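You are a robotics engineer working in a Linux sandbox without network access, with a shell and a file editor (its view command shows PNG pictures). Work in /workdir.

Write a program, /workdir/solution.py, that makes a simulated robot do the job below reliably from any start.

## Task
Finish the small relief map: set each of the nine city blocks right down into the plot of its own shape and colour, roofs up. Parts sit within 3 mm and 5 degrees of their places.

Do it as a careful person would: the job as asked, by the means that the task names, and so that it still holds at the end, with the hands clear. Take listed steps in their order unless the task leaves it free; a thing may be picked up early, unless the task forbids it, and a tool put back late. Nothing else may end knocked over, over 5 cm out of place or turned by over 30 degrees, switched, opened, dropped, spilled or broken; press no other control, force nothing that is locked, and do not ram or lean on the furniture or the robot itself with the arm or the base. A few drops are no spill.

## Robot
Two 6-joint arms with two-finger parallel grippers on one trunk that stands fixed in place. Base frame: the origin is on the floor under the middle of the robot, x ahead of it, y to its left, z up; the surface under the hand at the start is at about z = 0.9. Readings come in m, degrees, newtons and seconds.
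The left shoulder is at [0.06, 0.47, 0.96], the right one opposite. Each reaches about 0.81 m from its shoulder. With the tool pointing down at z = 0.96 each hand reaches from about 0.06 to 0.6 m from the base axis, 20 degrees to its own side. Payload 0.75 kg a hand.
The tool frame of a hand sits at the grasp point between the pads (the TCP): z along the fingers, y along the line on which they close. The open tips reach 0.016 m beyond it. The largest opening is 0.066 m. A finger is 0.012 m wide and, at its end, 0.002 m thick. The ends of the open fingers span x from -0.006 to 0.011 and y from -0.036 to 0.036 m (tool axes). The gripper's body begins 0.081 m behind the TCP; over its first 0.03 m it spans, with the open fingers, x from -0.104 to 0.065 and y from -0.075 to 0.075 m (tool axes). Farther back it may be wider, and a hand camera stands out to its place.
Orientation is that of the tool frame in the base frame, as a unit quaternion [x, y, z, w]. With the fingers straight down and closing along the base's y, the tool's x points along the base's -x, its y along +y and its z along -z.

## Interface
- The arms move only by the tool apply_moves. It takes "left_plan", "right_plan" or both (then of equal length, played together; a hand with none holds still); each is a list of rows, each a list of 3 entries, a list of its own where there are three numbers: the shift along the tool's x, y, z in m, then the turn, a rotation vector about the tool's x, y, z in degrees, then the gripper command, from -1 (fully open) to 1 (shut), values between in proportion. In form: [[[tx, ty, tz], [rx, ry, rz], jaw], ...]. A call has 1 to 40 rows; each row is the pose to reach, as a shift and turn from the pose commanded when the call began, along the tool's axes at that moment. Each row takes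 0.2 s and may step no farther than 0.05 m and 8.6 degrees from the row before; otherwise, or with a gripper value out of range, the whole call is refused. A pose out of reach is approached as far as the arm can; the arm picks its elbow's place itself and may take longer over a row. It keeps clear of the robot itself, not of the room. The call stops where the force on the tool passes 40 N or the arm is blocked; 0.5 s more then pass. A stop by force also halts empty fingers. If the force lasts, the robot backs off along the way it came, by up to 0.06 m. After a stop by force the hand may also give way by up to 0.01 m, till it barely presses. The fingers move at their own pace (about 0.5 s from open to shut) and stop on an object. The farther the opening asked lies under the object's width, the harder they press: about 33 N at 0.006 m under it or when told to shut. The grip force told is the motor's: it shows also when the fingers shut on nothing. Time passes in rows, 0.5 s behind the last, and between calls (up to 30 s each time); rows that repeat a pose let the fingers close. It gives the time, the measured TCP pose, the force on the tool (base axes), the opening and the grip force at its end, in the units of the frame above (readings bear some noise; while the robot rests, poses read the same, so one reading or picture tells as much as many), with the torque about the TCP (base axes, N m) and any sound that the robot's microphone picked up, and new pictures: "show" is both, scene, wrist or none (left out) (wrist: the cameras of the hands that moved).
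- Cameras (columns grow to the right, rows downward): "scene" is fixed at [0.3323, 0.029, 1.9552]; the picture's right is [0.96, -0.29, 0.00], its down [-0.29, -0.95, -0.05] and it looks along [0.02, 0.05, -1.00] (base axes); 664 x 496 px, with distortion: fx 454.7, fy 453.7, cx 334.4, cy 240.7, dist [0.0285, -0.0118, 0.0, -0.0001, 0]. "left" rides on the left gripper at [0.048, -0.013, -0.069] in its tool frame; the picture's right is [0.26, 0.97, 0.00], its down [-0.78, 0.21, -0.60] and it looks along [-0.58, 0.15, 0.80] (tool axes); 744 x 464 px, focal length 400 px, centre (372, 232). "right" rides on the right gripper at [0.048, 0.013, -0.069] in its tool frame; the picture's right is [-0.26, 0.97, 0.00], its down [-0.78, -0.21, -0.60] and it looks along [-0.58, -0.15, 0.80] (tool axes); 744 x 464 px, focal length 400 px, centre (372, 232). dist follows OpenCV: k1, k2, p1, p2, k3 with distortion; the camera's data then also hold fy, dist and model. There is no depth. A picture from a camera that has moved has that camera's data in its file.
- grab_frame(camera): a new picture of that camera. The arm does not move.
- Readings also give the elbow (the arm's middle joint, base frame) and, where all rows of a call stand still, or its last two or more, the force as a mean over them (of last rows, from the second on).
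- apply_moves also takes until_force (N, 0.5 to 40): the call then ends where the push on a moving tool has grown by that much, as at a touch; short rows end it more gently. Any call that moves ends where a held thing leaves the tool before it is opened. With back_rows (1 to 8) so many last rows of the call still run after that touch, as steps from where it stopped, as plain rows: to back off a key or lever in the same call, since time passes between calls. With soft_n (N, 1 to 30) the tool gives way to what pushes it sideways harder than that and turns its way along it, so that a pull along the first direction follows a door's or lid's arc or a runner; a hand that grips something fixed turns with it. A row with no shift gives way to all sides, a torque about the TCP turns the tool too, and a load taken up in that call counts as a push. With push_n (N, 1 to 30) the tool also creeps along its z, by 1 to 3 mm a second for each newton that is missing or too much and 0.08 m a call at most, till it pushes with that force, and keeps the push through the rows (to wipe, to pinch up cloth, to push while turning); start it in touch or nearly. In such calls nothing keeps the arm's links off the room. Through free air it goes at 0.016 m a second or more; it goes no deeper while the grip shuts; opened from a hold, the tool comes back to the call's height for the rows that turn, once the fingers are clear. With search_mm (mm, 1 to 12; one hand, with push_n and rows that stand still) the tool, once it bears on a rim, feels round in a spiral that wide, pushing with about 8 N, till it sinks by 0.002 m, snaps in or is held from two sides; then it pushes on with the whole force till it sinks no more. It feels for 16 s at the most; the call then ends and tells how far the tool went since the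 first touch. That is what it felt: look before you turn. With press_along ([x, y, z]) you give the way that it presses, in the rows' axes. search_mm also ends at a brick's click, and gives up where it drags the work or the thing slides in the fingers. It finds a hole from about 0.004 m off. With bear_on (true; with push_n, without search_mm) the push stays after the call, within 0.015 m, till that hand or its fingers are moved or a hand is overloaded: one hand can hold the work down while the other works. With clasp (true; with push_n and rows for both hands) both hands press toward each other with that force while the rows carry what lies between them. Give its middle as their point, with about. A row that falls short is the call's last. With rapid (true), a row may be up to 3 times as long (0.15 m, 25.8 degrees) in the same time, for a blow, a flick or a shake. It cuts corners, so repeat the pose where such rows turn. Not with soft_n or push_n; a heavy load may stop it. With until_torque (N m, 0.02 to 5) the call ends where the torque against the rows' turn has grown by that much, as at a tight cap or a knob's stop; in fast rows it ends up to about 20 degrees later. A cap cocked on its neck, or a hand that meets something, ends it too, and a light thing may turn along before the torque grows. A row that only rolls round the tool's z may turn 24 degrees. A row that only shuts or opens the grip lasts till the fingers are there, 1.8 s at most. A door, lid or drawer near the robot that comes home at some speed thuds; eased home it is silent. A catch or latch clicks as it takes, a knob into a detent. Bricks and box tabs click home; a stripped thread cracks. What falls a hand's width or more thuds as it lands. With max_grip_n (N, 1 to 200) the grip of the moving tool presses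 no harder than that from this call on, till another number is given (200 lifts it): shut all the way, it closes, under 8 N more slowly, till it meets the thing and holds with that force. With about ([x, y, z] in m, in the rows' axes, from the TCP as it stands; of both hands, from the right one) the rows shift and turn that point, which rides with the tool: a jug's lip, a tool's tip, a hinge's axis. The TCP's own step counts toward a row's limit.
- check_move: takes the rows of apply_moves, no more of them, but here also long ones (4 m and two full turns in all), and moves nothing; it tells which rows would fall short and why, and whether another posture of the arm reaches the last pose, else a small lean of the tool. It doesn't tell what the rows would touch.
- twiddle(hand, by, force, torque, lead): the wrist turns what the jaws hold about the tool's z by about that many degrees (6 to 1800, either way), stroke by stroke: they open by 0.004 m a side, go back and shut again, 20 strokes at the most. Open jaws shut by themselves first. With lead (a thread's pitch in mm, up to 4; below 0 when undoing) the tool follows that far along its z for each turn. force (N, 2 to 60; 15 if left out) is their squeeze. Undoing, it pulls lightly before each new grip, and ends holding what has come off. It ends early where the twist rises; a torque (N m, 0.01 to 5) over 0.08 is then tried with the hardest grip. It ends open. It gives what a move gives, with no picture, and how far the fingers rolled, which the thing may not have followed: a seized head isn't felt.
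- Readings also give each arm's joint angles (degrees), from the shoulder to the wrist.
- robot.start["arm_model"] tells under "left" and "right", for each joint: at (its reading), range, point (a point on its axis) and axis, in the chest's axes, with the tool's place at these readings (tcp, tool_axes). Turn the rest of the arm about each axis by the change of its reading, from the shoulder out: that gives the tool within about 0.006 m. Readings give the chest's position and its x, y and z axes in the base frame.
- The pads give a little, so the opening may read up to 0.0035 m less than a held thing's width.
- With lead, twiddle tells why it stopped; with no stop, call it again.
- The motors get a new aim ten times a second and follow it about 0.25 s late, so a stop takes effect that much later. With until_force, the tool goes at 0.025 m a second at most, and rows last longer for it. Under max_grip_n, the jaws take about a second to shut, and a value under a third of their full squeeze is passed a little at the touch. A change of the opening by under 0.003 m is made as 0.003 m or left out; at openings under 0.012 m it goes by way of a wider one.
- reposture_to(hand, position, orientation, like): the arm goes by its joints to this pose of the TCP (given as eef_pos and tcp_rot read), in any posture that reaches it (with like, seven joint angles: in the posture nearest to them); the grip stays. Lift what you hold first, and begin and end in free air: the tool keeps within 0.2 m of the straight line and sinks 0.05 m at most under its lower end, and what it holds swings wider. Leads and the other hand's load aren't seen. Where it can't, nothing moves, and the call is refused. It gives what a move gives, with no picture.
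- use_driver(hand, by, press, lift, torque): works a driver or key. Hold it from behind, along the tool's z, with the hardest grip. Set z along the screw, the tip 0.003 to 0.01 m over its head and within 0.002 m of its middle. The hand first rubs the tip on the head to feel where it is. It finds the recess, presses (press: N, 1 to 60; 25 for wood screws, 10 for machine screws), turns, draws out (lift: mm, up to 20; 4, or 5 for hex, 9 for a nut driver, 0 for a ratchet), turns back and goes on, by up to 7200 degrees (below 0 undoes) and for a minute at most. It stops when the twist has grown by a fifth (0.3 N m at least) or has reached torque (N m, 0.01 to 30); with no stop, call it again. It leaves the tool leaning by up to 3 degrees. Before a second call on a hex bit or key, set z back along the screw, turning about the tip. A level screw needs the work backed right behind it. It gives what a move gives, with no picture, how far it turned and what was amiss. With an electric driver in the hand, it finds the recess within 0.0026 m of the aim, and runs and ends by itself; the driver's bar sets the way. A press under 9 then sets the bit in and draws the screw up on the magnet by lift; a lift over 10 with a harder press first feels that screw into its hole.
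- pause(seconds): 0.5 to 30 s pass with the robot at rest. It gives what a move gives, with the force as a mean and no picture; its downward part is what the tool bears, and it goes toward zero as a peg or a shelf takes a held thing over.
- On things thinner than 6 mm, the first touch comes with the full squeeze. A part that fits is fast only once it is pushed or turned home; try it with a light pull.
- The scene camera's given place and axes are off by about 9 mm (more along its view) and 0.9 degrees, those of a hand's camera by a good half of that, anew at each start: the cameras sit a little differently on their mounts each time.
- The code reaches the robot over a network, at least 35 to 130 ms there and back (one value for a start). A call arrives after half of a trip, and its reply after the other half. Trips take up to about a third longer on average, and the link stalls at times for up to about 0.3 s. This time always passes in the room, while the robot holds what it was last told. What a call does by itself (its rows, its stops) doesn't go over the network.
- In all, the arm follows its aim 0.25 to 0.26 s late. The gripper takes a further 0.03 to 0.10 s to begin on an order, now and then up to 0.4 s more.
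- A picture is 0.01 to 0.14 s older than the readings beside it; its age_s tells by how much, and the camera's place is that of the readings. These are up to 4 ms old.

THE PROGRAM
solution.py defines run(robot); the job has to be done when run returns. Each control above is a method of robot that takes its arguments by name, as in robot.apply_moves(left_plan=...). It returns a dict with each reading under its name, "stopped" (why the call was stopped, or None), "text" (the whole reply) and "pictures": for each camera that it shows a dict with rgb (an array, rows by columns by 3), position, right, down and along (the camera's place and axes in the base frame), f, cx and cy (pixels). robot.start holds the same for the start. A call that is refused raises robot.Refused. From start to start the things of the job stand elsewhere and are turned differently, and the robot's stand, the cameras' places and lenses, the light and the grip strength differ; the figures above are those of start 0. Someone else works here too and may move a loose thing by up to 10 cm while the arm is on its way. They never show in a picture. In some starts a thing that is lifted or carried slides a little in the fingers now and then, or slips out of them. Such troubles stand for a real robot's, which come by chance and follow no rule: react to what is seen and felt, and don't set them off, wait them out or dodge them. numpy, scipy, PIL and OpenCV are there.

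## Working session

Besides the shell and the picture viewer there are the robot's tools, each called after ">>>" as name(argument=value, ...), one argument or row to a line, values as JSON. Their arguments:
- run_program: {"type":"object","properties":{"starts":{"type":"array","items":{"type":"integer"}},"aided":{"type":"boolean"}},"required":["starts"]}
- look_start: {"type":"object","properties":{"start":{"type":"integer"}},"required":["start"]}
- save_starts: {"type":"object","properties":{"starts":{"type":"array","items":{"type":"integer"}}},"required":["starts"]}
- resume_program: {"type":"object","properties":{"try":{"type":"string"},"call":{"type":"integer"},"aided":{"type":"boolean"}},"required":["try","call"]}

Start 0 reads:
time_s: 0.0
left_eef_pos: [0.3108, 0.3623, 1.1536]
left_tcp_rot: [-0.001, 1.0, 0.004, -0.008]
left_ft_force: [0.3, -0.2, -0.3]
left_torque: [-0.03, 0.0, -0.01]
left_width: 0.0659
left_finger_force: 0.2
left_joint angles: [23.3, -13.2, 0.0, 86.2, 0.0, 108.0, 23.3]
left_elbow: [0.0499, 0.4739, 1.266]
right_eef_pos: [0.3002, -0.4705, 1.1562]
right_tcp_rot: [-0.002, 1.0, 0.0, -0.008]
right_ft_force: [0.1, -0.3, 1.1]
right_torque: [0.02, 0.04, -0.03]
right_width: 0.0659
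right_finger_force: 0.0
right_joint angles: [-0.1, -19.1, 0.0, 91.0, 0.0, 109.0, -0.4]
right_elbow: [0.0181, -0.47, 1.2629]
chest position: [-0.0001, -0.0001, 0.9598]
chest axes: [[1.0, 0.0, 0.0], [0.0, 1.0, 0.0], [0.0, 0.0, 1.0]]
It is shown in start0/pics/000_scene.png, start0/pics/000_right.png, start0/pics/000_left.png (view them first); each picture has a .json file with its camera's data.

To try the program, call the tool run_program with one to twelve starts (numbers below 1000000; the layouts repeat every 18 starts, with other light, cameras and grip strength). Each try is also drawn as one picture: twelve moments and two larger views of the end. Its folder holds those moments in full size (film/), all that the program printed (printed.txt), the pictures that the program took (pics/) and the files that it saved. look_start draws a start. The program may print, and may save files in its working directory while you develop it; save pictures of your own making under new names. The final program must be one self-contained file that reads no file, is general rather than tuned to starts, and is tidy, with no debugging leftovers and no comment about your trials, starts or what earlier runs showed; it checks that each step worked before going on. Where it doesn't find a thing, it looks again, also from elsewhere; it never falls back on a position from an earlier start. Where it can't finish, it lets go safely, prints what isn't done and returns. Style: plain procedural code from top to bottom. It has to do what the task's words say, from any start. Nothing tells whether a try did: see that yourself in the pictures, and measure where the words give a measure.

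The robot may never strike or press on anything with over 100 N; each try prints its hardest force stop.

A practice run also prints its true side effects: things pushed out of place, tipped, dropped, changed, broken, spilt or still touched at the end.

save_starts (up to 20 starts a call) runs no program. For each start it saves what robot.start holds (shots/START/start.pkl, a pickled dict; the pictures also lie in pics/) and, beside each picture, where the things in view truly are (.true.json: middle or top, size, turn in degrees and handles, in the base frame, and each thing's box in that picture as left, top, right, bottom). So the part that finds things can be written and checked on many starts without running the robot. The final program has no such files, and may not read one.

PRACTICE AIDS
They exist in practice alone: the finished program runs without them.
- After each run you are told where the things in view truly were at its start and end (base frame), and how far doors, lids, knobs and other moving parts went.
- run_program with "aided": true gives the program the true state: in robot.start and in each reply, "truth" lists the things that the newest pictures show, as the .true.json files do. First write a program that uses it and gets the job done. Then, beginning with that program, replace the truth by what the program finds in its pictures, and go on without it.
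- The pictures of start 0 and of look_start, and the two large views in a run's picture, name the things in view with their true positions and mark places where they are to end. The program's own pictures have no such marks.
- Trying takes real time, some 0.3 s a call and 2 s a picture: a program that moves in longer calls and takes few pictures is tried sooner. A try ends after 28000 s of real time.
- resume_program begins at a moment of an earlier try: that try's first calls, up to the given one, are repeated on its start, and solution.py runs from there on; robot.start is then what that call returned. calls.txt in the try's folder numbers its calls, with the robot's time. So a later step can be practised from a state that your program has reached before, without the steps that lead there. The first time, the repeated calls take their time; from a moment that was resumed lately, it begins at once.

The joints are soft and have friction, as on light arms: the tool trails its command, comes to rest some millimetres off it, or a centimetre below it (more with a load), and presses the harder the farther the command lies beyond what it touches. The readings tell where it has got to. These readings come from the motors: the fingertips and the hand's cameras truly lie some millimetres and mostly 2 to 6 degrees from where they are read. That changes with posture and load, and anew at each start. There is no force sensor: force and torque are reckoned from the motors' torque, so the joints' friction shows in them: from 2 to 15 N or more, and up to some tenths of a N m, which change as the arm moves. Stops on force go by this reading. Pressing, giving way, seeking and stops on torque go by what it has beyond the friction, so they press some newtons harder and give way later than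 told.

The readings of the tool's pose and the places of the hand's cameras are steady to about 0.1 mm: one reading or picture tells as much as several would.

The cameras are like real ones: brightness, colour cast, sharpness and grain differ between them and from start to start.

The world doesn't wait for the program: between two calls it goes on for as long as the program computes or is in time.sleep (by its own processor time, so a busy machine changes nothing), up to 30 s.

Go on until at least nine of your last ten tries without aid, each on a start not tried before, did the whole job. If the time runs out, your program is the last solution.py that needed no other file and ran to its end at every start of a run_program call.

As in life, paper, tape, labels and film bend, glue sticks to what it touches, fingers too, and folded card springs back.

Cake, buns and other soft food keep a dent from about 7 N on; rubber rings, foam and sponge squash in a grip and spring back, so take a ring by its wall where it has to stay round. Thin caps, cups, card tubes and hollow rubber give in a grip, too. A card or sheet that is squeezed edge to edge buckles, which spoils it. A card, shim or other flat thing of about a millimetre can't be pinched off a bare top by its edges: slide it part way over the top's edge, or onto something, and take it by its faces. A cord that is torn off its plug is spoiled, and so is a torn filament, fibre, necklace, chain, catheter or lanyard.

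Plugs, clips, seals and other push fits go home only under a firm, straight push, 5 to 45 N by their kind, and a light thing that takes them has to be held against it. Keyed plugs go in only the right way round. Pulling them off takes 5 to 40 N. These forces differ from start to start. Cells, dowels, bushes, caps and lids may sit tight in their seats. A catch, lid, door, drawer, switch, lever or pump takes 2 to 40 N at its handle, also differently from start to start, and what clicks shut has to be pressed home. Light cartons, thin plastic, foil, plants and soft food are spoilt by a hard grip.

```bash
cd /workdir; ls -laR . | head -50; cat start0/pics/*.json; nproc; free -g; python3 -V; pip list 2>/dev/null
```

```text
.:
total 16
drwxr-xr-x  4 agent agent 4096 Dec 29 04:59 .
drwxr-xr-x 22 root  root  4096 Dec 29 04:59 ..
drwxr-xr-x  2 agent agent 4096 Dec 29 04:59 pics
drwxr-xr-x  3 agent agent 4096 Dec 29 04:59 start0

./pics:
total 8
drwxr-xr-x 2 agent agent 4096 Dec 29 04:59 .
drwxr-xr-x 4 agent agent 4096 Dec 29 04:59 ..

./start0:
total 12
drwxr-xr-x 3 agent agent 4096 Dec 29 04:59 .
drwxr-xr-x 4 agent agent 4096 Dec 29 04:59 ..
drwxr-xr-x 2 agent agent 4096 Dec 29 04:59 pics

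./start0/pics:
total 1516
drwxr-xr-x 2 agent agent   4096 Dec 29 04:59 .
drwxr-xr-x 3 agent agent   4096 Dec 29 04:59 ..
-rw-r--r-- 1 agent agent    197 Jan  1  1970 000_left.json
-rw-r--r-- 1 agent agent 538372 Jan  1  1970 000_left.png
-rw-r--r-- 1 agent agent    196 Jan  1  1970 000_right.json
-rw-r--r-- 1 agent agent 471161 Jan  1  1970 000_right.png
-rw-r--r-- 1 agent agent    273 Jan  1  1970 000_scene.json
-rw-r--r-- 1 agent agent 514313 Jan  1  1970 000_scene.png
{"position": [0.264, 0.3491, 1.2235], "right": [-0.2578, 0.9662, 0.0103], "down": [0.7837, 0.2028, 0.5871], "along": [0.5651, 0.1594, -0.8094], "f": 400.4, "cx": 372.0, "cy": 232.0, "age_s": 0.029}{"position": [0.2538, -0.4589, 1.226], "right": [0.252, 0.9677, -0.004], "down": [0.7855, -0.2021, 0.585], "along": [0.5652, -0.1505, -0.811], "f": 400.4, "cx": 372.0, "cy": 232.0, "age_s": 0.026}{"position": [0.3323, 0.029, 1.9552], "right": [0.9559, -0.2938, 0.0], "down": [-0.2933, -0.9544, -0.0548], "along": [0.0161, 0.0524, -0.9985], "f": 454.7, "cx": 334.4, "cy": 240.7, "fy": 453.7, "dist": [0.0285, -0.0118, 0.0, -0.0001, 0], "model": "radial", "age_s": 0.096}2
               total        used        free      shared  buff/cache   available
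Mem:               3           0           3           0           0           3
Swap:              0           0           0
Python 3.13.15
```

View /workdir/start0/pics/000_scene.png

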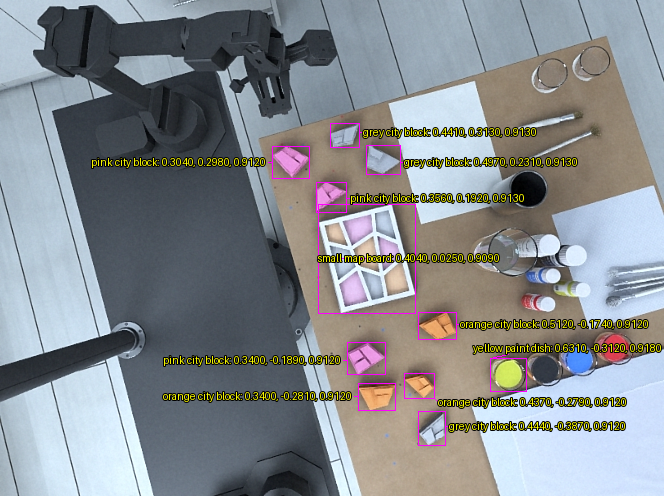

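View /workdir/start0/pics/000_right.png

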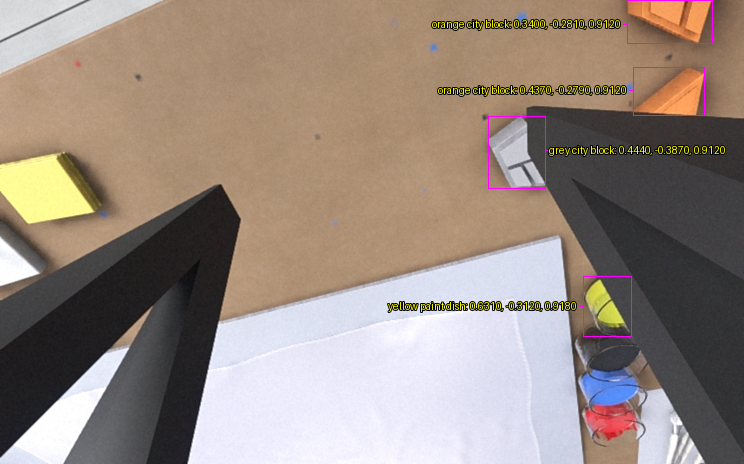

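View /workdir/start0/pics/000_left.png

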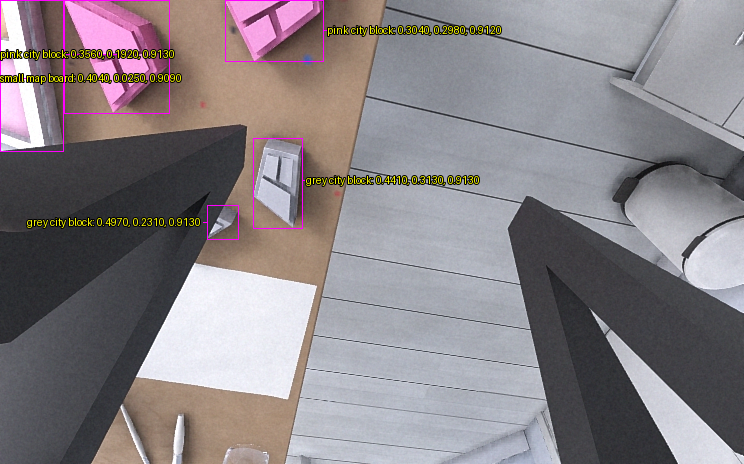

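>>> save_starts(
  starts=[0,1,2,3,4,5,6,7,8,9,10,11,12,13,14,15,16,17],
)

```text
shots/0: start.pkl, pics/000_scene.true.json, pics/000_right.true.json, pics/000_left.true.json
shots/1: start.pkl, pics/000_scene.true.json, pics/000_right.true.json, pics/000_left.true.json
shots/2: start.pkl, pics/000_scene.true.json, pics/000_right.true.json, pics/000_left.true.json
shots/3: start.pkl, pics/000_scene.true.json, pics/000_right.true.json, pics/000_left.true.json
shots/4: start.pkl, pics/000_scene.true.json, pics/000_right.true.json, pics/000_left.true.json
shots/5: start.pkl, pics/000_scene.true.json, pics/000_right.true.json, pics/000_left.true.json
shots/6: start.pkl, pics/000_scene.true.json, pics/000_right.true.json, pics/000_left.true.json
shots/7: start.pkl, pics/000_scene.true.json, pics/000_right.true.json, pics/000_left.true.json
shots/8: start.pkl, pics/000_scene.true.json, pics/000_right.true.json, pics/000_left.true.json
shots/9: start.pkl, pics/000_scene.true.json, pics/000_right.true.json, pics/000_left.true.json
shots/10: start.pkl, pics/000_scene.true.json, pics/000_right.true.json, pics/000_left.true.json
shots/11: start.pkl, pics/000_scene.true.json, pics/000_right.true.json, pics/000_left.true.json
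shots/12: start.pkl, pics/000_scene.true.json, pics/000_right.true.json, pics/000_left.true.json
shots/13: start.pkl, pics/000_scene.true.json, pics/000_right.true.json, pics/000_left.true.json
shots/14: start.pkl, pics/000_scene.true.json, pics/000_right.true.json, pics/000_left.true.json
shots/15: start.pkl, pics/000_scene.true.json, pics/000_right.true.json, pics/000_left.true.json
shots/16: start.pkl, pics/000_scene.true.json, pics/000_right.true.json, pics/000_left.true.json
shots/17: start.pkl, pics/000_scene.true.json, pics/000_right.true.json, pics/000_left.true.json
```

>>> look_start(
  start=1,
)

```text
time_s: 0.0
left_eef_pos: [0.3078, 0.1767, 1.1113]
left_tcp_rot: [0.001, 1.0, 0.008, -0.006]
left_ft_force: [-0.8, 0.5, -0.4]
left_torque: [0.0, 0.03, 0.0]
left_width: 0.066
left_finger_force: 0.0
left_joint angles: [49.8, 6.7, 0.0, 71.8, 0.0, 102.7, 49.6]
left_elbow: [0.1211, 0.3981, 1.251]
right_eef_pos: [0.279, -0.0744, 1.1099]
right_tcp_rot: [-0.003, 1.0, -0.01, -0.006]
right_ft_force: [-0.4, 0.1, 1.3]
right_torque: [-0.04, 0.01, -0.03]
right_width: 0.066
right_finger_force: 0.1
right_joint angles: [61.0, 23.2, 0.0, 47.8, 0.1, 110.3, 60.7]
right_elbow: [0.1441, -0.3191, 1.212]
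chest position: [0.0, 0.0, 0.96]
chest axes: [[1.0, 0.0, 0.0], [0.0, 1.0, 0.0], [0.0, 0.0, 1.0]]
pictures: runs/002_start1/pics/000_scene.png, runs/002_start1/pics/000_right.png, runs/002_start1/pics/000_left.png
```

```bash
cd /workdir; ls -R shots/0 runs; cat shots/0/pics/000_scene.true.json; echo; python3 -c "
import pickle
s=pickle.load(open('shots/0/start.pkl','rb'))
for k,v in s.items():
    if k=='pictures':
        for c,p in v.items(): print(c,{a:(b if a!='rgb' else b.shape) for a,b in p.items()})
    else: print(k,repr(v))
"; python3 -c "
import numpy, scipy, cv2, PIL; print(numpy.__version__, scipy.__version__, cv2.__version__, PIL.__version__)
import importlib
for m in ['matplotlib','numba','sklearn','skimage','torch','shapely','mujoco']:
    try: importlib.import_module(m); print(m,'ok')
    except Exception as e: print(m,'no')
"; which gcc g++
```

```text
runs:
002_start1

runs/002_start1:
pics

runs/002_start1/pics:
000_left.json
000_left.png
000_right.json
000_right.png
000_scene.json
000_scene.png

shots/0:
pics
start.pkl

shots/0/pics:
000_left.json
000_left.png
000_left.true.json
000_right.json
000_right.png
000_right.true.json
000_scene.json
000_scene.png
000_scene.true.json
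{"time_s": 0.0, "things": [{"name": "small map board", "centre": [0.404, 0.025, 0.909], "size": [0.216, 0.176, 0.019], "yaw": -92.0, "tilt": 0, "foot_top_z": [0.9, 0.919], "box": [318, 204, 415, 313]}, {"name": "orange city block", "centre": [0.437, -0.279, 0.912], "size": [0.058, 0.04, 0.023], "yaw": 114.0, "tilt": 0, "foot_top_z": [0.9, 0.923], "box": [404, 373, 434, 398]}, {"name": "grey city block", "centre": [0.497, 0.231, 0.913], "size": [0.082, 0.046, 0.025], "yaw": 135.0, "tilt": 0, "foot_top_z": [0.9, 0.925], "box": [366, 145, 400, 174]}, {"name": "pink city block", "centre": [0.34, -0.189, 0.912], "size": [0.073, 0.054, 0.023], "yaw": -170.0, "tilt": 0, "foot_top_z": [0.9, 0.923], "box": [347, 342, 385, 374]}, {"name": "pink city block", "centre": [0.304, 0.298, 0.912], "size": [0.059, 0.068, 0.025], "yaw": 26.0, "tilt": 0, "foot_top_z": [0.9, 0.925], "box": [272, 146, 309, 178]}, {"name": "orange city block", "centre": [0.34, -0.281, 0.912], "size": [0.084, 0.052, 0.024], "yaw": -7.0, "tilt": 0, "foot_top_z": [0.9, 0.924], "box": [358, 383, 395, 410]}, {"name": "grey city block", "centre": [0.441, 0.313, 0.913], "size": [0.071, 0.039, 0.025], "yaw": 177.0, "tilt": 0, "foot_top_z": [0.9, 0.925], "box": [330, 123, 359, 147]}, {"name": "grey city block", "centre": [0.444, -0.387, 0.912], "size": [0.07, 0.039, 0.024], "yaw": 23.0, "tilt": 0, "foot_top_z": [0.9, 0.924], "box": [418, 411, 445, 445]}, {"name": "pink city block", "centre": [0.356, 0.192, 0.913], "size": [0.082, 0.046, 0.025], "yaw": 22.0, "tilt": 0, "foot_top_z": [0.9, 0.925], "box": [316, 182, 346, 212]}, {"name": "orange city block", "centre": [0.512, -0.174, 0.912], "size": [0.07, 0.051, 0.023], "yaw": 9.0, "tilt": 0, "foot_top_z": [0.9, 0.923], "box": [418, 312, 456, 339]}, {"name": "yellow paint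 dish", "centre": [0.631, -0.312, 0.918], "size": [0.069, 0.069, 0.036], "yaw": 70.0, "tilt": 0, "foot_top_z": [0.9, 0.936], "box": [490, 358, 526, 391]}]}
stopped None
text 'time_s: 0.0\nleft_eef_pos: [0.3108, 0.3623, 1.1536]\nleft_tcp_rot: [-0.001, 1.0, 0.004, -0.008]\nleft_ft_force: [0.3, -0.2, -0.3]\nleft_torque: [-0.03, 0.0, -0.01]\nleft_width: 0.0659\nleft_finger_force: 0.2\nleft_joint angles: [23.3, -13.2, 0.0, 86.2, 0.0, 108.0, 23.3]\nleft_elbow: [0.0499, 0.4739, 1.266]\nright_eef_pos: [0.3002, -0.4705, 1.1562]\nright_tcp_rot: [-0.002, 1.0, 0.0, -0.008]\nright_ft_force: [0.1, -0.3, 1.1]\nright_torque: [0.02, 0.04, -0.03]\nright_width: 0.0659\nright_finger_force: 0.0\nright_joint angles: [-0.1, -19.1, 0.0, 91.0, 0.0, 109.0, -0.4]\nright_elbow: [0.0181, -0.47, 1.2629]\nchest position: [-0.0001, -0.0001, 0.9598]\nchest axes: [[1.0, 0.0, 0.0], [0.0, 1.0, 0.0], [0.0, 0.0, 1.0]]'
time_s 0.0
left_eef_pos [0.3108, 0.3623, 1.1536]
left_tcp_rot [-0.001, 1.0, 0.004, -0.008]
left_ft_force [0.3, -0.2, -0.3]
left_torque [-0.03, 0.0, -0.01]
left_width 0.0659
left_finger_force 0.2
left_joint angles [23.3, -13.2, 0.0, 86.2, 0.0, 108.0, 23.3]
left_elbow [0.0499, 0.4739, 1.266]
right_eef_pos [0.3002, -0.4705, 1.1562]
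right_tcp_rot [-0.002, 1.0, 0.0, -0.008]
right_ft_force [0.1, -0.3, 1.1]
right_torque [0.02, 0.04, -0.03]
right_width 0.0659
right_finger_force 0.0
right_joint angles [-0.1, -19.1, 0.0, 91.0, 0.0, 109.0, -0.4]
right_elbow [0.0181, -0.47, 1.2629]
chest position [-0.0001, -0.0001, 0.9598]
chest axes [[1.0, 0.0, 0.0], [0.0, 1.0, 0.0], [0.0, 0.0, 1.0]]
scene {'position': array([0.3323, 0.029 , 1.9552]), 'right': array([ 0.9559, -0.2938,  0.    ]), 'down': array([-0.2933, -0.9544, -0.0548]), 'along': array([ 0.0161,  0.0524, -0.9985]), 'f': 454.7, 'cx': 334.4, 'cy': 240.7, 'fy': 453.7, 'dist': array([ 0.0285, -0.0118,  0.    , -0.0001,  0.    ]), 'model': 'radial', 'age_s': 0.096, 'rgb': (496, 664, 3)}
right {'position': array([ 0.2538, -0.4589,  1.226 ]), 'right': array([ 0.252 ,  0.9677, -0.004 ]), 'down': array([ 0.7855, -0.2021,  0.585 ]), 'along': array([ 0.5652, -0.1505, -0.811 ]), 'f': 400.4, 'cx': 372.0, 'cy': 232.0, 'age_s': 0.026, 'rgb': (464, 744, 3)}
left {'position': array([0.264 , 0.3491, 1.2235]), 'right': array([-0.2578,  0.9662,  0.0103]), 'down': array([0.7837, 0.2028, 0.5871]), 'along': array([ 0.5651,  0.1594, -0.8094]), 'f': 400.4, 'cx': 372.0, 'cy': 232.0, 'age_s': 0.029, 'rgb': (464, 744, 3)}
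arm_model {'left': {'at': [23.25, -13.18, 0.0, 86.16, -0.02, 108.02, 23.29], 'range': [[-175.0, 175.0], [-104.0, 70.0], [0.0, 0.0], [2.0, 178.0], [-175.0, 175.0], [-105.0, 126.0], [-175.0, 175.0]], 'point': [[0.06, 0.47, -0.048], [0.06, 0.47, 0.0], [0.06, 0.47, 0.0], [0.0504, 0.4741, 0.3057], [0.2261, 0.3986, 0.3642], [0.314, 0.3609, 0.3935], [0.3123, 0.3616, 0.2887]], 'axis': [[0.0, 0.0, -1.0], [0.3948, 0.9188, 0.0], [0.0, 0.0, 0.0], [0.3948, 0.9188, 0.0], [-0.8785, 0.3775, -0.2927], [0.3947, 0.9188, 0.0003], [0.0159, -0.0072, 0.9998]], 'slides': [False, False, False, False, False, False, False], 'tcp': [0.3109, 0.3623, 0.1938], 'tool_axes': [[-0.9999, -0.0015, 0.0151], [-0.0014, 1.0, 0.0072], [-0.0151, 0.0072, -0.9999]]}, 'right': {'at': [-0.1, -19.06, 0.0, 91.05, 0.0, 108.98, -0.36], 'range': [[-175.0, 175.0], [-104.0, 70.0], [0.0, 0.0], [2.0, 178.0], [-175.0, 175.0], [-105.0, 126.0], [-175.0, 175.0]], 'point': [[0.06, -0.47, -0.0481], [0.06, -0.47, 0.0], [0.06, -0.47, 0.0], [0.0183, -0.4699, 0.303], [0.2085, -0.4703, 0.3648], [0.3036, -0.4704, 0.3958], [0.3018, -0.4704, 0.291]], 'axis': [[0.0, 0.0, 1.0], [0.0017, 1.0, 0.0], [0.0, 0.0, 0.0], [0.0017, 1.0, 0.0], [0.951, -0.0016, 0.3093], [0.0017, 1.0, 0.0], [-0.0169, 0.0, -0.9999]], 'slides': [False, False, False, False, False, False, False], 'tcp': [0.3003, -0.4704, 0.1961], 'tool_axes': [[-0.9999, -0.0038, 0.0161], [-0.0038, 1.0, 0.0001], [-0.0161, 0.0, -0.9999]]}}
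2.3.5 1.16.1 4.12.0 12.3.0
matplotlib no
numba no
sklearn no
skimage no
torch no
shapely no
mujoco okwhich: no gcc in (/usr/local/sbin:/usr/local/bin:/usr/sbin:/usr/bin:/sbin:/bin)
which: no g++ in (/usr/local/sbin:/usr/local/bin:/usr/sbin:/usr/bin:/sbin:/bin)
```

View /workdir/runs/002_start1/pics/000_scene.png

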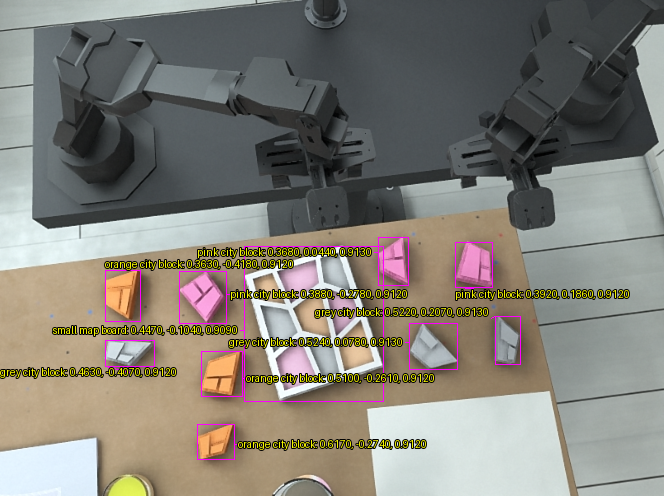

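View /workdir/runs/002_start1/pics/000_right.png

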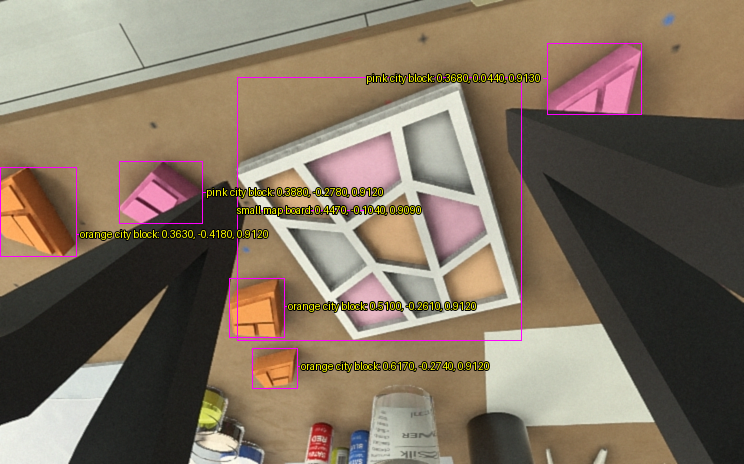

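View /workdir/runs/002_start1/pics/000_left.png

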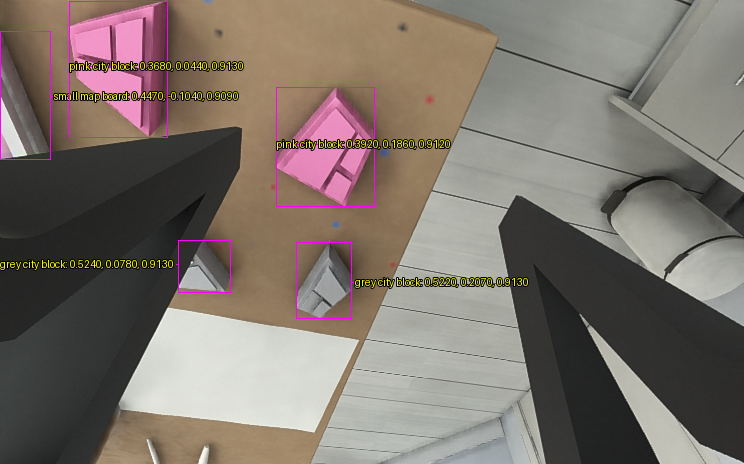

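```bash
cd /workdir; mkdir -p dev; cat > dev/mont.py <<'E'
import pickle, json, numpy as np, cv2
ims=[]
for s in range(18):
    st=pickle.load(open(f'shots/{s}/start.pkl','rb'))
    p=st['pictures']['scene']
    im=p['rgb'][:,:,::-1].copy()
    cv2.putText(im,str(s),(10,30),0,1,(0,0,255),2)
    ims.append(im)
    t=json.load(open(f'shots/{s}/pics/000_scene.true.json'))
    print(s, im.shape, p['position'], p['along'], p['f'], [ (st['pictures'][h]['f'],st['pictures'][h]['rgb'].shape, st['pictures'][h].get('dist')) for h in ('left','right')])
    for th in t['things']:
        print('   ',th['name'],th['centre'],th['size'],th['yaw'],th['tilt'],th['foot_top_z'])
for k in range(3):
    rows=[np.hstack([cv2.resize(ims[k*6+r*3+c],(664,496)) for c in range(3)]) for r in range(2)]
    cv2.imwrite(f'dev/mont{k}.png',np.vstack(rows))
E
python3 dev/mont.py
```

```text
0 (496, 664, 3) [0.3323 0.029  1.9552] [ 0.0161  0.0524 -0.9985] 454.7 [(400.4, (464, 744, 3), None), (400.4, (464, 744, 3), None)]
    small map board [0.404, 0.025, 0.909] [0.216, 0.176, 0.019] -92.0 0 [0.9, 0.919]
    orange city block [0.437, -0.279, 0.912] [0.058, 0.04, 0.023] 114.0 0 [0.9, 0.923]
    grey city block [0.497, 0.231, 0.913] [0.082, 0.046, 0.025] 135.0 0 [0.9, 0.925]
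    pink city block [0.34, -0.189, 0.912] [0.073, 0.054, 0.023] -170.0 0 [0.9, 0.923]
    pink city block [0.304, 0.298, 0.912] [0.059, 0.068, 0.025] 26.0 0 [0.9, 0.925]
    orange city block [0.34, -0.281, 0.912] [0.084, 0.052, 0.024] -7.0 0 [0.9, 0.924]
    grey city block [0.441, 0.313, 0.913] [0.071, 0.039, 0.025] 177.0 0 [0.9, 0.925]
    grey city block [0.444, -0.387, 0.912] [0.07, 0.039, 0.024] 23.0 0 [0.9, 0.924]
    pink city block [0.356, 0.192, 0.913] [0.082, 0.046, 0.025] 22.0 0 [0.9, 0.925]
    orange city block [0.512, -0.174, 0.912] [0.07, 0.051, 0.023] 9.0 0 [0.9, 0.923]
    yellow paint dish [0.631, -0.312, 0.918] [0.069, 0.069, 0.036] 70.0 0 [0.9, 0.936]
1 (496, 664, 3) [ 0.6114 -0.0837  1.9044] [-0.2658  0.028  -0.9636] 598.3 [(400.4, (464, 744, 3), None), (400.4, (464, 744, 3), None)]
    small map board [0.447, -0.104, 0.909] [0.216, 0.176, 0.019] 10.0 0 [0.9, 0.919]
    orange city block [0.617, -0.274, 0.912] [0.058, 0.04, 0.023] 96.0 0 [0.9, 0.923]
    grey city block [0.524, 0.078, 0.913] [0.082, 0.046, 0.025] -146.0 0 [0.9, 0.925]
    pink city block [0.388, -0.278, 0.912] [0.073, 0.054, 0.023] -152.0 0 [0.9, 0.923]
    pink city block [0.392, 0.186, 0.912] [0.059, 0.068, 0.025] 64.0 0 [0.9, 0.925]
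    orange city block [0.363, -0.418, 0.912] [0.084, 0.052, 0.024] -7.0 0 [0.9, 0.924]
    grey city block [0.522, 0.207, 0.913] [0.071, 0.039, 0.025] -19.0 0 [0.9, 0.925]
    grey city block [0.463, -0.407, 0.912] [0.07, 0.039, 0.024] 78.0 0 [0.9, 0.924]
    pink city block [0.368, 0.044, 0.913] [0.082, 0.046, 0.025] -179.0 0 [0.9, 0.925]
    orange city block [0.51, -0.261, 0.912] [0.07, 0.051, 0.023] -16.0 0 [0.9, 0.923]
2 (496, 664, 3) [ 0.4674 -0.0799  1.9488] [-0.1518 -0.0251 -0.9881] 627.1 [(400.4, (464, 744, 3), None), (400.4, (464, 744, 3), None)]
    small map board [0.401, -0.159, 0.909] [0.216, 0.176, 0.019] -91.0 0 [0.9, 0.919]
    orange city block [0.481, -0.477, 0.912] [0.058, 0.04, 0.023] 102.0 0 [0.9, 0.923]
    grey city block [0.493, 0.023, 0.913] [0.082, 0.046, 0.025] -31.0 0 [0.9, 0.925]
    pink city block [0.328, -0.343, 0.912] [0.073, 0.054, 0.023] -165.0 0 [0.9, 0.923]
    pink city block [0.318, 0.15, 0.912] [0.059, 0.068, 0.025] -7.0 0 [0.9, 0.925]
    orange city block [0.314, -0.443, 0.912] [0.084, 0.052, 0.024] -1.0 0 [0.9, 0.924]
    grey city block [0.469, 0.121, 0.913] [0.071, 0.039, 0.025] 147.0 0 [0.9, 0.925]
    grey city block [0.406, -0.443, 0.912] [0.07, 0.039, 0.024] 93.0 0 [0.9, 0.924]
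    pink city block [0.311, 0.037, 0.913] [0.082, 0.046, 0.025] -99.0 0 [0.9, 0.925]
    orange city block [0.473, -0.342, 0.912] [0.07, 0.051, 0.023] 8.0 0 [0.9, 0.923]
    water glass [0.674, -0.195, 0.98] [0.097, 0.095, 0.16] -90.0 0 [0.9, 1.06]
3 (496, 664, 3) [ 0.5392 -0.1887  1.9192] [-0.2665  0.0488 -0.9626] 565.8 [(400.4, (464, 744, 3), None), (400.4, (464, 744, 3), None)]
    small map board [0.409, -0.138, 0.909] [0.216, 0.176, 0.019] -174.0 0 [0.9, 0.919]
    orange city block [0.552, -0.323, 0.912] [0.058, 0.04, 0.023] 82.0 0 [0.9, 0.923]
    grey city block [0.435, 0.035, 0.913] [0.082, 0.046, 0.025] -78.0 0 [0.9, 0.925]
    pink city block [0.329, -0.318, 0.912] [0.073, 0.054, 0.023] 167.0 0 [0.9, 0.923]
    pink city block [0.308, 0.108, 0.912] [0.059, 0.068, 0.025] 63.0 0 [0.9, 0.925]
    orange city block [0.325, -0.438, 0.912] [0.084, 0.052, 0.024] -2.0 0 [0.9, 0.924]
    grey city block [0.502, 0.054, 0.913] [0.071, 0.039, 0.025] -89.0 0 [0.9, 0.925]
    grey city block [0.433, -0.456, 0.912] [0.07, 0.039, 0.024] 89.0 0 [0.9, 0.924]
    pink city block [0.319, 0.018, 0.913] [0.082, 0.046, 0.025] 169.0 0 [0.9, 0.925]
    orange city block [0.452, -0.313, 0.912] [0.07, 0.051, 0.023] -18.0 0 [0.9, 0.923]
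    water glass [0.674, -0.195, 0.98] [0.097, 0.095, 0.16] -90.0 0 [0.9, 1.06]
4 (496, 664, 3) [ 0.3801 -0.5085  1.9953] [-0.0083  0.3734 -0.9276] 564.5 [(400.4, (464, 744, 3), None), (400.4, (464, 744, 3), None)]
    small map board [0.39, -0.1, 0.909] [0.216, 0.176, 0.019] -90.0 0 [0.9, 0.919]
    orange city block [0.624, -0.301, 0.912] [0.058, 0.04, 0.023] 109.0 0 [0.9, 0.923]
    grey city block [0.422, 0.076, 0.913] [0.082, 0.046, 0.025] 18.0 0 [0.9, 0.925]
    pink city block [0.329, -0.276, 0.912] [0.073, 0.054, 0.023] 14.0 0 [0.9, 0.923]
    pink city block [0.331, 0.182, 0.912] [0.059, 0.068, 0.025] 135.0 0 [0.9, 0.925]
    orange city block [0.324, -0.382, 0.912] [0.084, 0.052, 0.024] 3.0 0 [0.9, 0.924]
    grey city block [0.437, 0.198, 0.913] [0.071, 0.039, 0.025] -111.0 0 [0.9, 0.925]
    grey city block [0.406, -0.425, 0.912] [0.07, 0.039, 0.024] 98.0 0 [0.9, 0.924]
    pink city block [0.305, 0.073, 0.913] [0.082, 0.046, 0.025] 56.0 0 [0.9, 0.925]
    orange city block [0.526, -0.281, 0.912] [0.07, 0.051, 0.023] -21.0 0 [0.9, 0.923]
    yellow paint dish [0.631, -0.412, 0.918] [0.069, 0.069, 0.036] 70.0 0 [0.9, 0.936]Traceback (most recent call last):
  File "/workdir/dev/mont.py", line 12, in <module>
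    print('   ',th['name'],th['centre'],th['size'],th['yaw'],th['tilt'],th['foot_top_z'])
                                        ~~^^^^^^^^
KeyError: 'size'
```

```bash
cd /workdir; python3 - <<'E'
import re
s=open('dev/mont.py').read()
s=s.replace("print('   ',th['name'],th['centre'],th['size'],th['yaw'],th['tilt'],th['foot_top_z'])","""
        if s>3 and ('block' in th['name'] or 'board' in th['name']): print('   ',th['name'][:6],th.get('centre'),th.get('size'),th.get('yaw'),th.get('tilt'), '' if 'size' in th else th)""".lstrip())
open('dev/mont.py','w').write(s)
E
python3 dev/mont.py
```

```text
0 (496, 664, 3) [0.3323 0.029  1.9552] [ 0.0161  0.0524 -0.9985] 454.7 [(400.4, (464, 744, 3), None), (400.4, (464, 744, 3), None)]
1 (496, 664, 3) [ 0.6114 -0.0837  1.9044] [-0.2658  0.028  -0.9636] 598.3 [(400.4, (464, 744, 3), None), (400.4, (464, 744, 3), None)]
2 (496, 664, 3) [ 0.4674 -0.0799  1.9488] [-0.1518 -0.0251 -0.9881] 627.1 [(400.4, (464, 744, 3), None), (400.4, (464, 744, 3), None)]
3 (496, 664, 3) [ 0.5392 -0.1887  1.9192] [-0.2665  0.0488 -0.9626] 565.8 [(400.4, (464, 744, 3), None), (400.4, (464, 744, 3), None)]
4 (496, 664, 3) [ 0.3801 -0.5085  1.9953] [-0.0083  0.3734 -0.9276] 564.5 [(400.4, (464, 744, 3), None), (400.4, (464, 744, 3), None)]
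    small  [0.39, -0.1, 0.909] [0.216, 0.176, 0.019] -90.0 0 
    orange [0.624, -0.301, 0.912] [0.058, 0.04, 0.023] 109.0 0 
    grey c [0.422, 0.076, 0.913] [0.082, 0.046, 0.025] 18.0 0 
    pink c [0.329, -0.276, 0.912] [0.073, 0.054, 0.023] 14.0 0 
    pink c [0.331, 0.182, 0.912] [0.059, 0.068, 0.025] 135.0 0 
    orange [0.324, -0.382, 0.912] [0.084, 0.052, 0.024] 3.0 0 
    grey c [0.437, 0.198, 0.913] [0.071, 0.039, 0.025] -111.0 0 
    grey c [0.406, -0.425, 0.912] [0.07, 0.039, 0.024] 98.0 0 
    pink c [0.305, 0.073, 0.913] [0.082, 0.046, 0.025] 56.0 0 
    orange [0.526, -0.281, 0.912] [0.07, 0.051, 0.023] -21.0 0 
5 (496, 664, 3) [ 0.4286 -0.0347  1.9363] [-0.0669  0.0593 -0.996 ] 480.0 [(400.4, (464, 744, 3), None), (400.4, (464, 744, 3), None)]
    small  [0.438, -0.046, 0.909] [0.216, 0.176, 0.019] -95.0 0 
    orange [0.591, -0.262, 0.912] [0.058, 0.04, 0.023] 124.0 0 
    grey c [0.448, 0.135, 0.913] [0.082, 0.046, 0.025] 21.0 0 
    pink c [0.323, -0.219, 0.912] [0.073, 0.054, 0.023] -154.0 0 
    pink c [0.356, 0.234, 0.912] [0.059, 0.068, 0.025] 101.0 0 
    orange [0.329, -0.342, 0.912] [0.084, 0.052, 0.024] 5.0 0 
    grey c [0.466, 0.255, 0.913] [0.071, 0.039, 0.025] 116.0 0 
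    grey c [0.424, -0.312, 0.912] [0.07, 0.039, 0.024] 69.0 0 
    pink c [0.333, 0.141, 0.913] [0.082, 0.046, 0.025] 167.0 0 
    orange [0.431, -0.209, 0.912] [0.07, 0.051, 0.023] 14.0 0 
6 (496, 664, 3) [ 0.6061 -0.1788  1.9247] [-0.2827  0.0957 -0.9544] 529.1 [(400.4, (464, 744, 3), None), (400.4, (464, 744, 3), None)]
    small  [0.418, -0.056, 0.909] [0.216, 0.176, 0.019] -102.0 0 
    orange [0.572, -0.3, 0.912] [0.058, 0.04, 0.023] 79.0 0 
    grey c [0.504, 0.129, 0.913] [0.082, 0.046, 0.025] 120.0 0 
    pink c [0.363, -0.241, 0.912] [0.073, 0.054, 0.023] -175.0 0 
    pink c [0.371, 0.238, 0.912] [0.059, 0.068, 0.025] 85.0 0 
    orange [0.384, -0.382, 0.912] [0.084, 0.052, 0.024] -31.0 0 
    grey c [0.499, 0.241, 0.913] [0.071, 0.039, 0.025] 124.0 0 
    grey c [0.485, -0.32, 0.912] [0.07, 0.039, 0.024] 85.0 0 
    pink c [0.371, 0.115, 0.913] [0.082, 0.046, 0.025] 168.0 0 
    orange [0.611, -0.189, 0.912] [0.07, 0.051, 0.023] 19.0 0 
7 (496, 664, 3) [ 0.4466 -0.2473  1.9364] [-0.0882  0.1972 -0.9764] 420.6 [(400.4, (464, 744, 3), None), (400.4, (464, 744, 3), None)]
    small  [0.368, -0.145, 0.909] [0.216, 0.176, 0.019] -86.0 0 
    orange [0.575, -0.35, 0.912] [0.058, 0.04, 0.023] 118.0 0 
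    grey c [0.456, 0.08, 0.913] [0.082, 0.046, 0.025] -40.0 0 
    pink c [0.331, -0.319, 0.912] [0.073, 0.054, 0.023] -155.0 0 
    pink c [0.339, 0.147, 0.912] [0.059, 0.068, 0.025] -64.0 0 
    orange [0.32, -0.425, 0.912] [0.084, 0.052, 0.024] 4.0 0 
    grey c [0.465, 0.177, 0.913] [0.071, 0.039, 0.025] 171.0 0 
    grey c [0.418, -0.456, 0.912] [0.07, 0.039, 0.024] 59.0 0 
    pink c [0.305, 0.03, 0.913] [0.082, 0.046, 0.025] 168.0 0 
    orange [0.541, -0.259, 0.912] [0.07, 0.051, 0.023] -18.0 0 
8 (496, 664, 3) [ 0.6393 -0.2389  1.896 ] [-0.315   0.1648 -0.9347] 463.8 [(400.4, (464, 744, 3), None), (400.4, (464, 744, 3), None)]
    small  [0.406, -0.148, 0.909] [0.216, 0.176, 0.019] -94.0 0 
    orange [0.536, -0.434, 0.912] [0.058, 0.04, 0.023] 70.0 0 
    grey c [0.468, 0.062, 0.913] [0.082, 0.046, 0.025] 10.0 0 
    pink c [0.293, -0.341, 0.912] [0.073, 0.054, 0.023] 11.0 0 
    pink c [0.321, 0.139, 0.912] [0.059, 0.068, 0.025] 52.0 0 
    orange [0.332, -0.432, 0.912] [0.084, 0.052, 0.024] -9.0 0 
    grey c [0.453, 0.151, 0.913] [0.071, 0.039, 0.025] 42.0 0 
    grey c [0.42, -0.454, 0.912] [0.07, 0.039, 0.024] 87.0 0 
    pink c [0.326, 0.042, 0.913] [0.082, 0.046, 0.025] 173.0 0 
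    orange [0.446, -0.335, 0.912] [0.07, 0.051, 0.023] 24.0 0 
9 (496, 664, 3) [0.7221 0.0037 1.9135] [-0.3422 -0.0389 -0.9388] 555.1 [(400.4, (464, 744, 3), None), (400.4, (464, 744, 3), None)]
    small  [0.452, 0.038, 0.909] [0.216, 0.176, 0.019] -89.0 0 
    orange [0.647, -0.162, 0.912] [0.058, 0.04, 0.023] 71.0 0 
    grey c [0.546, 0.232, 0.913] [0.082, 0.046, 0.025] -1.0 0 
    pink c [0.426, -0.136, 0.912] [0.073, 0.054, 0.023] -159.0 0 
    pink c [0.416, 0.33, 0.912] [0.059, 0.068, 0.025] 84.0 0 
    orange [0.425, -0.237, 0.912] [0.084, 0.052, 0.024] -7.0 0 
    grey c [0.531, 0.318, 0.913] [0.071, 0.039, 0.025] 65.0 0 
    grey c [0.522, -0.275, 0.912] [0.07, 0.039, 0.024] 67.0 0 
    pink c [0.42, 0.222, 0.913] [0.082, 0.046, 0.025] 41.0 0 
    orange [0.597, -0.065, 0.912] [0.07, 0.051, 0.023] -6.0 0 
10 (496, 664, 3) [ 0.654  -0.2329  1.9177] [-0.262   0.1885 -0.9465] 440.3 [(400.4, (464, 744, 3), None), (400.4, (464, 744, 3), None)]
    small  [0.473, -0.105, 0.909] [0.216, 0.176, 0.019] -92.0 0 
    orange [0.665, -0.301, 0.912] [0.058, 0.04, 0.023] 118.0 0 
    grey c [0.495, 0.073, 0.913] [0.082, 0.046, 0.025] 63.0 0 
    pink c [0.386, -0.275, 0.912] [0.073, 0.054, 0.023] 35.0 0 
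    pink c [0.363, 0.186, 0.912] [0.059, 0.068, 0.025] 56.0 0 
    orange [0.37, -0.418, 0.912] [0.084, 0.052, 0.024] 3.0 0 
    grey c [0.529, 0.184, 0.913] [0.071, 0.039, 0.025] -126.0 0 
    grey c [0.454, -0.375, 0.912] [0.07, 0.039, 0.024] 86.0 0 
    pink c [0.365, 0.058, 0.913] [0.082, 0.046, 0.025] -172.0 0 
    orange [0.52, -0.291, 0.912] [0.07, 0.051, 0.023] -8.0 0 
11 (496, 664, 3) [ 0.4952 -0.089   1.9234] [-0.1839  0.1306 -0.9742] 481.5 [(400.4, (464, 744, 3), None), (400.4, (464, 744, 3), None)]
    small  [0.397, -0.045, 0.909] [0.216, 0.176, 0.019] 165.0 0 
    orange [0.522, -0.285, 0.912] [0.058, 0.04, 0.023] 90.0 0 
    grey c [0.473, 0.121, 0.913] [0.082, 0.046, 0.025] 21.0 0 
    pink c [0.335, -0.219, 0.912] [0.073, 0.054, 0.023] -164.0 0 
    pink c [0.335, 0.246, 0.912] [0.059, 0.068, 0.025] 92.0 0 
    orange [0.307, -0.315, 0.912] [0.084, 0.052, 0.024] -9.0 0 
    grey c [0.505, 0.22, 0.913] [0.071, 0.039, 0.025] 96.0 0 
    grey c [0.413, -0.366, 0.912] [0.07, 0.039, 0.024] 95.0 0 
    pink c [0.354, 0.146, 0.913] [0.082, 0.046, 0.025] 167.0 0 
    orange [0.511, -0.21, 0.912] [0.07, 0.051, 0.023] -2.0 0 
12 (496, 664, 3) [ 0.6076 -0.2271  1.9318] [-0.1656  0.1601 -0.9731] 517.7 [(400.4, (464, 744, 3), None), (400.4, (464, 744, 3), None)]
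    small  [0.468, -0.111, 0.909] [0.216, 0.176, 0.019] 0.0 0 
    orange [0.651, -0.32, 0.912] [0.058, 0.04, 0.023] 77.0 0 
    grey c [0.528, 0.079, 0.913] [0.082, 0.046, 0.025] 5.0 0 
    pink c [0.373, -0.299, 0.912] [0.073, 0.054, 0.023] -172.0 0 
    pink c [0.388, 0.204, 0.912] [0.059, 0.068, 0.025] 81.0 0 
    orange [0.38, -0.424, 0.912] [0.084, 0.052, 0.024] -11.0 0 
    grey c [0.55, 0.197, 0.913] [0.071, 0.039, 0.025] -146.0 0 
    grey c [0.483, -0.404, 0.912] [0.07, 0.039, 0.024] 93.0 0 
    pink c [0.424, 0.07, 0.913] [0.082, 0.046, 0.025] 169.0 0 
    orange [0.483, -0.3, 0.912] [0.07, 0.051, 0.023] 0.0 0 
13 (496, 664, 3) [ 0.6265 -0.1639  1.9001] [-0.311   0.1311 -0.9413] 501.9 [(400.4, (464, 744, 3), None), (400.4, (464, 744, 3), None)]
    small  [0.379, -0.112, 0.909] [0.216, 0.176, 0.019] 5.0 0 
    orange [0.526, -0.397, 0.912] [0.058, 0.04, 0.023] 103.0 0 
    grey c [0.501, 0.099, 0.913] [0.082, 0.046, 0.025] 21.0 0 
    pink c [0.324, -0.293, 0.912] [0.073, 0.054, 0.023] -157.0 0 
    pink c [0.333, 0.217, 0.912] [0.059, 0.068, 0.025] -116.0 0 
    orange [0.34, -0.403, 0.912] [0.084, 0.052, 0.024] 2.0 0 
    grey c [0.462, 0.194, 0.913] [0.071, 0.039, 0.025] 59.0 0 
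    grey c [0.431, -0.411, 0.912] [0.07, 0.039, 0.024] 78.0 0 
    pink c [0.344, 0.046, 0.913] [0.082, 0.046, 0.025] 169.0 0 
    orange [0.535, -0.26, 0.912] [0.07, 0.051, 0.023] 0.0 0 
14 (496, 664, 3) [0.6024 0.1221 1.9079] [-0.2285 -0.1461 -0.9625] 610.8 [(400.4, (464, 744, 3), None), (400.4, (464, 744, 3), None)]
    small  [0.453, -0.052, 0.909] [0.216, 0.176, 0.019] -88.0 0 
    orange [0.579, -0.313, 0.912] [0.058, 0.04, 0.023] 97.0 0 
    grey c [0.495, 0.158, 0.913] [0.082, 0.046, 0.025] -10.0 0 
    pink c [0.372, -0.227, 0.912] [0.073, 0.054, 0.023] 82.0 0 
    pink c [0.357, 0.204, 0.912] [0.059, 0.068, 0.025] 89.0 0 
    orange [0.388, -0.342, 0.912] [0.084, 0.052, 0.024] -12.0 0 
    grey c [0.491, 0.249, 0.913] [0.071, 0.039, 0.025] -122.0 0 
    grey c [0.521, -0.418, 0.912] [0.07, 0.039, 0.024] 98.0 0 
    pink c [0.374, 0.118, 0.913] [0.082, 0.046, 0.025] 171.0 0 
    orange [0.467, -0.247, 0.912] [0.07, 0.051, 0.023] -19.0 0 
15 (496, 664, 3) [ 0.3445 -0.2383  1.9597] [ 0.0452  0.1545 -0.987 ] 510.4 [(400.4, (464, 744, 3), None), (400.4, (464, 744, 3), None)]
    small  [0.473, -0.141, 0.909] [0.216, 0.176, 0.019] 88.0 0 
    orange [0.67, -0.325, 0.912] [0.058, 0.04, 0.023] 102.0 0 
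    grey c [0.578, 0.021, 0.913] [0.082, 0.046, 0.025] 18.0 0 
    pink c [0.43, -0.329, 0.912] [0.073, 0.054, 0.023] -176.0 0 
    pink c [0.412, 0.151, 0.912] [0.059, 0.068, 0.025] 85.0 0 
    orange [0.417, -0.473, 0.912] [0.084, 0.052, 0.024] -10.0 0 
    grey c [0.555, 0.129, 0.913] [0.071, 0.039, 0.025] -137.0 0 
    grey c [0.522, -0.465, 0.912] [0.07, 0.039, 0.024] 100.0 0 
    pink c [0.404, 0.051, 0.913] [0.082, 0.046, 0.025] -166.0 0 
    orange [0.581, -0.326, 0.912] [0.07, 0.051, 0.023] 36.0 0 
16 (496, 664, 3) [ 0.5311 -0.384   1.975 ] [-0.1721  0.3211 -0.9313] 516.2 [(400.4, (464, 744, 3), None), (400.4, (464, 744, 3), None)]
    small  [0.428, -0.062, 0.909] [0.216, 0.176, 0.019] -97.0 0 
    orange [0.559, -0.259, 0.912] [0.058, 0.04, 0.023] 109.0 0 
    grey c [0.469, 0.119, 0.913] [0.082, 0.046, 0.025] 0.0 0 
    pink c [0.303, -0.234, 0.912] [0.073, 0.054, 0.023] -87.0 0 
    pink c [0.328, 0.222, 0.912] [0.059, 0.068, 0.025] 92.0 0 
    orange [0.328, -0.385, 0.912] [0.084, 0.052, 0.024] 3.0 0 
    grey c [0.428, 0.229, 0.913] [0.071, 0.039, 0.025] -134.0 0 
    grey c [0.431, -0.38, 0.912] [0.07, 0.039, 0.024] 75.0 0 
    pink c [0.346, 0.132, 0.913] [0.082, 0.046, 0.025] -15.0 0 
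    orange [0.404, -0.24, 0.912] [0.07, 0.051, 0.023] -5.0 0 
17 (496, 664, 3) [ 0.441  -0.1711  1.9179] [-0.0341  0.1717 -0.9846] 410.5 [(400.4, (464, 744, 3), None), (400.4, (464, 744, 3), None)]
    small  [0.398, -0.094, 0.909] [0.216, 0.176, 0.019] -101.0 0 
    orange [0.529, -0.401, 0.912] [0.058, 0.04, 0.023] 105.0 0 
    grey c [0.516, 0.071, 0.913] [0.082, 0.046, 0.025] 5.0 0 
    pink c [0.363, -0.292, 0.912] [0.073, 0.054, 0.023] -147.0 0 
    pink c [0.405, 0.182, 0.912] [0.059, 0.068, 0.025] 80.0 0 
    orange [0.366, -0.405, 0.912] [0.084, 0.052, 0.024] 1.0 0 
    grey c [0.569, 0.158, 0.913] [0.071, 0.039, 0.025] 100.0 0 
    grey c [0.502, -0.272, 0.912] [0.07, 0.039, 0.024] 104.0 0 
    pink c [0.368, 0.104, 0.913] [0.082, 0.046, 0.025] -177.0 0 
    orange [0.592, -0.207, 0.912] [0.07, 0.051, 0.023] 35.0 0 
```

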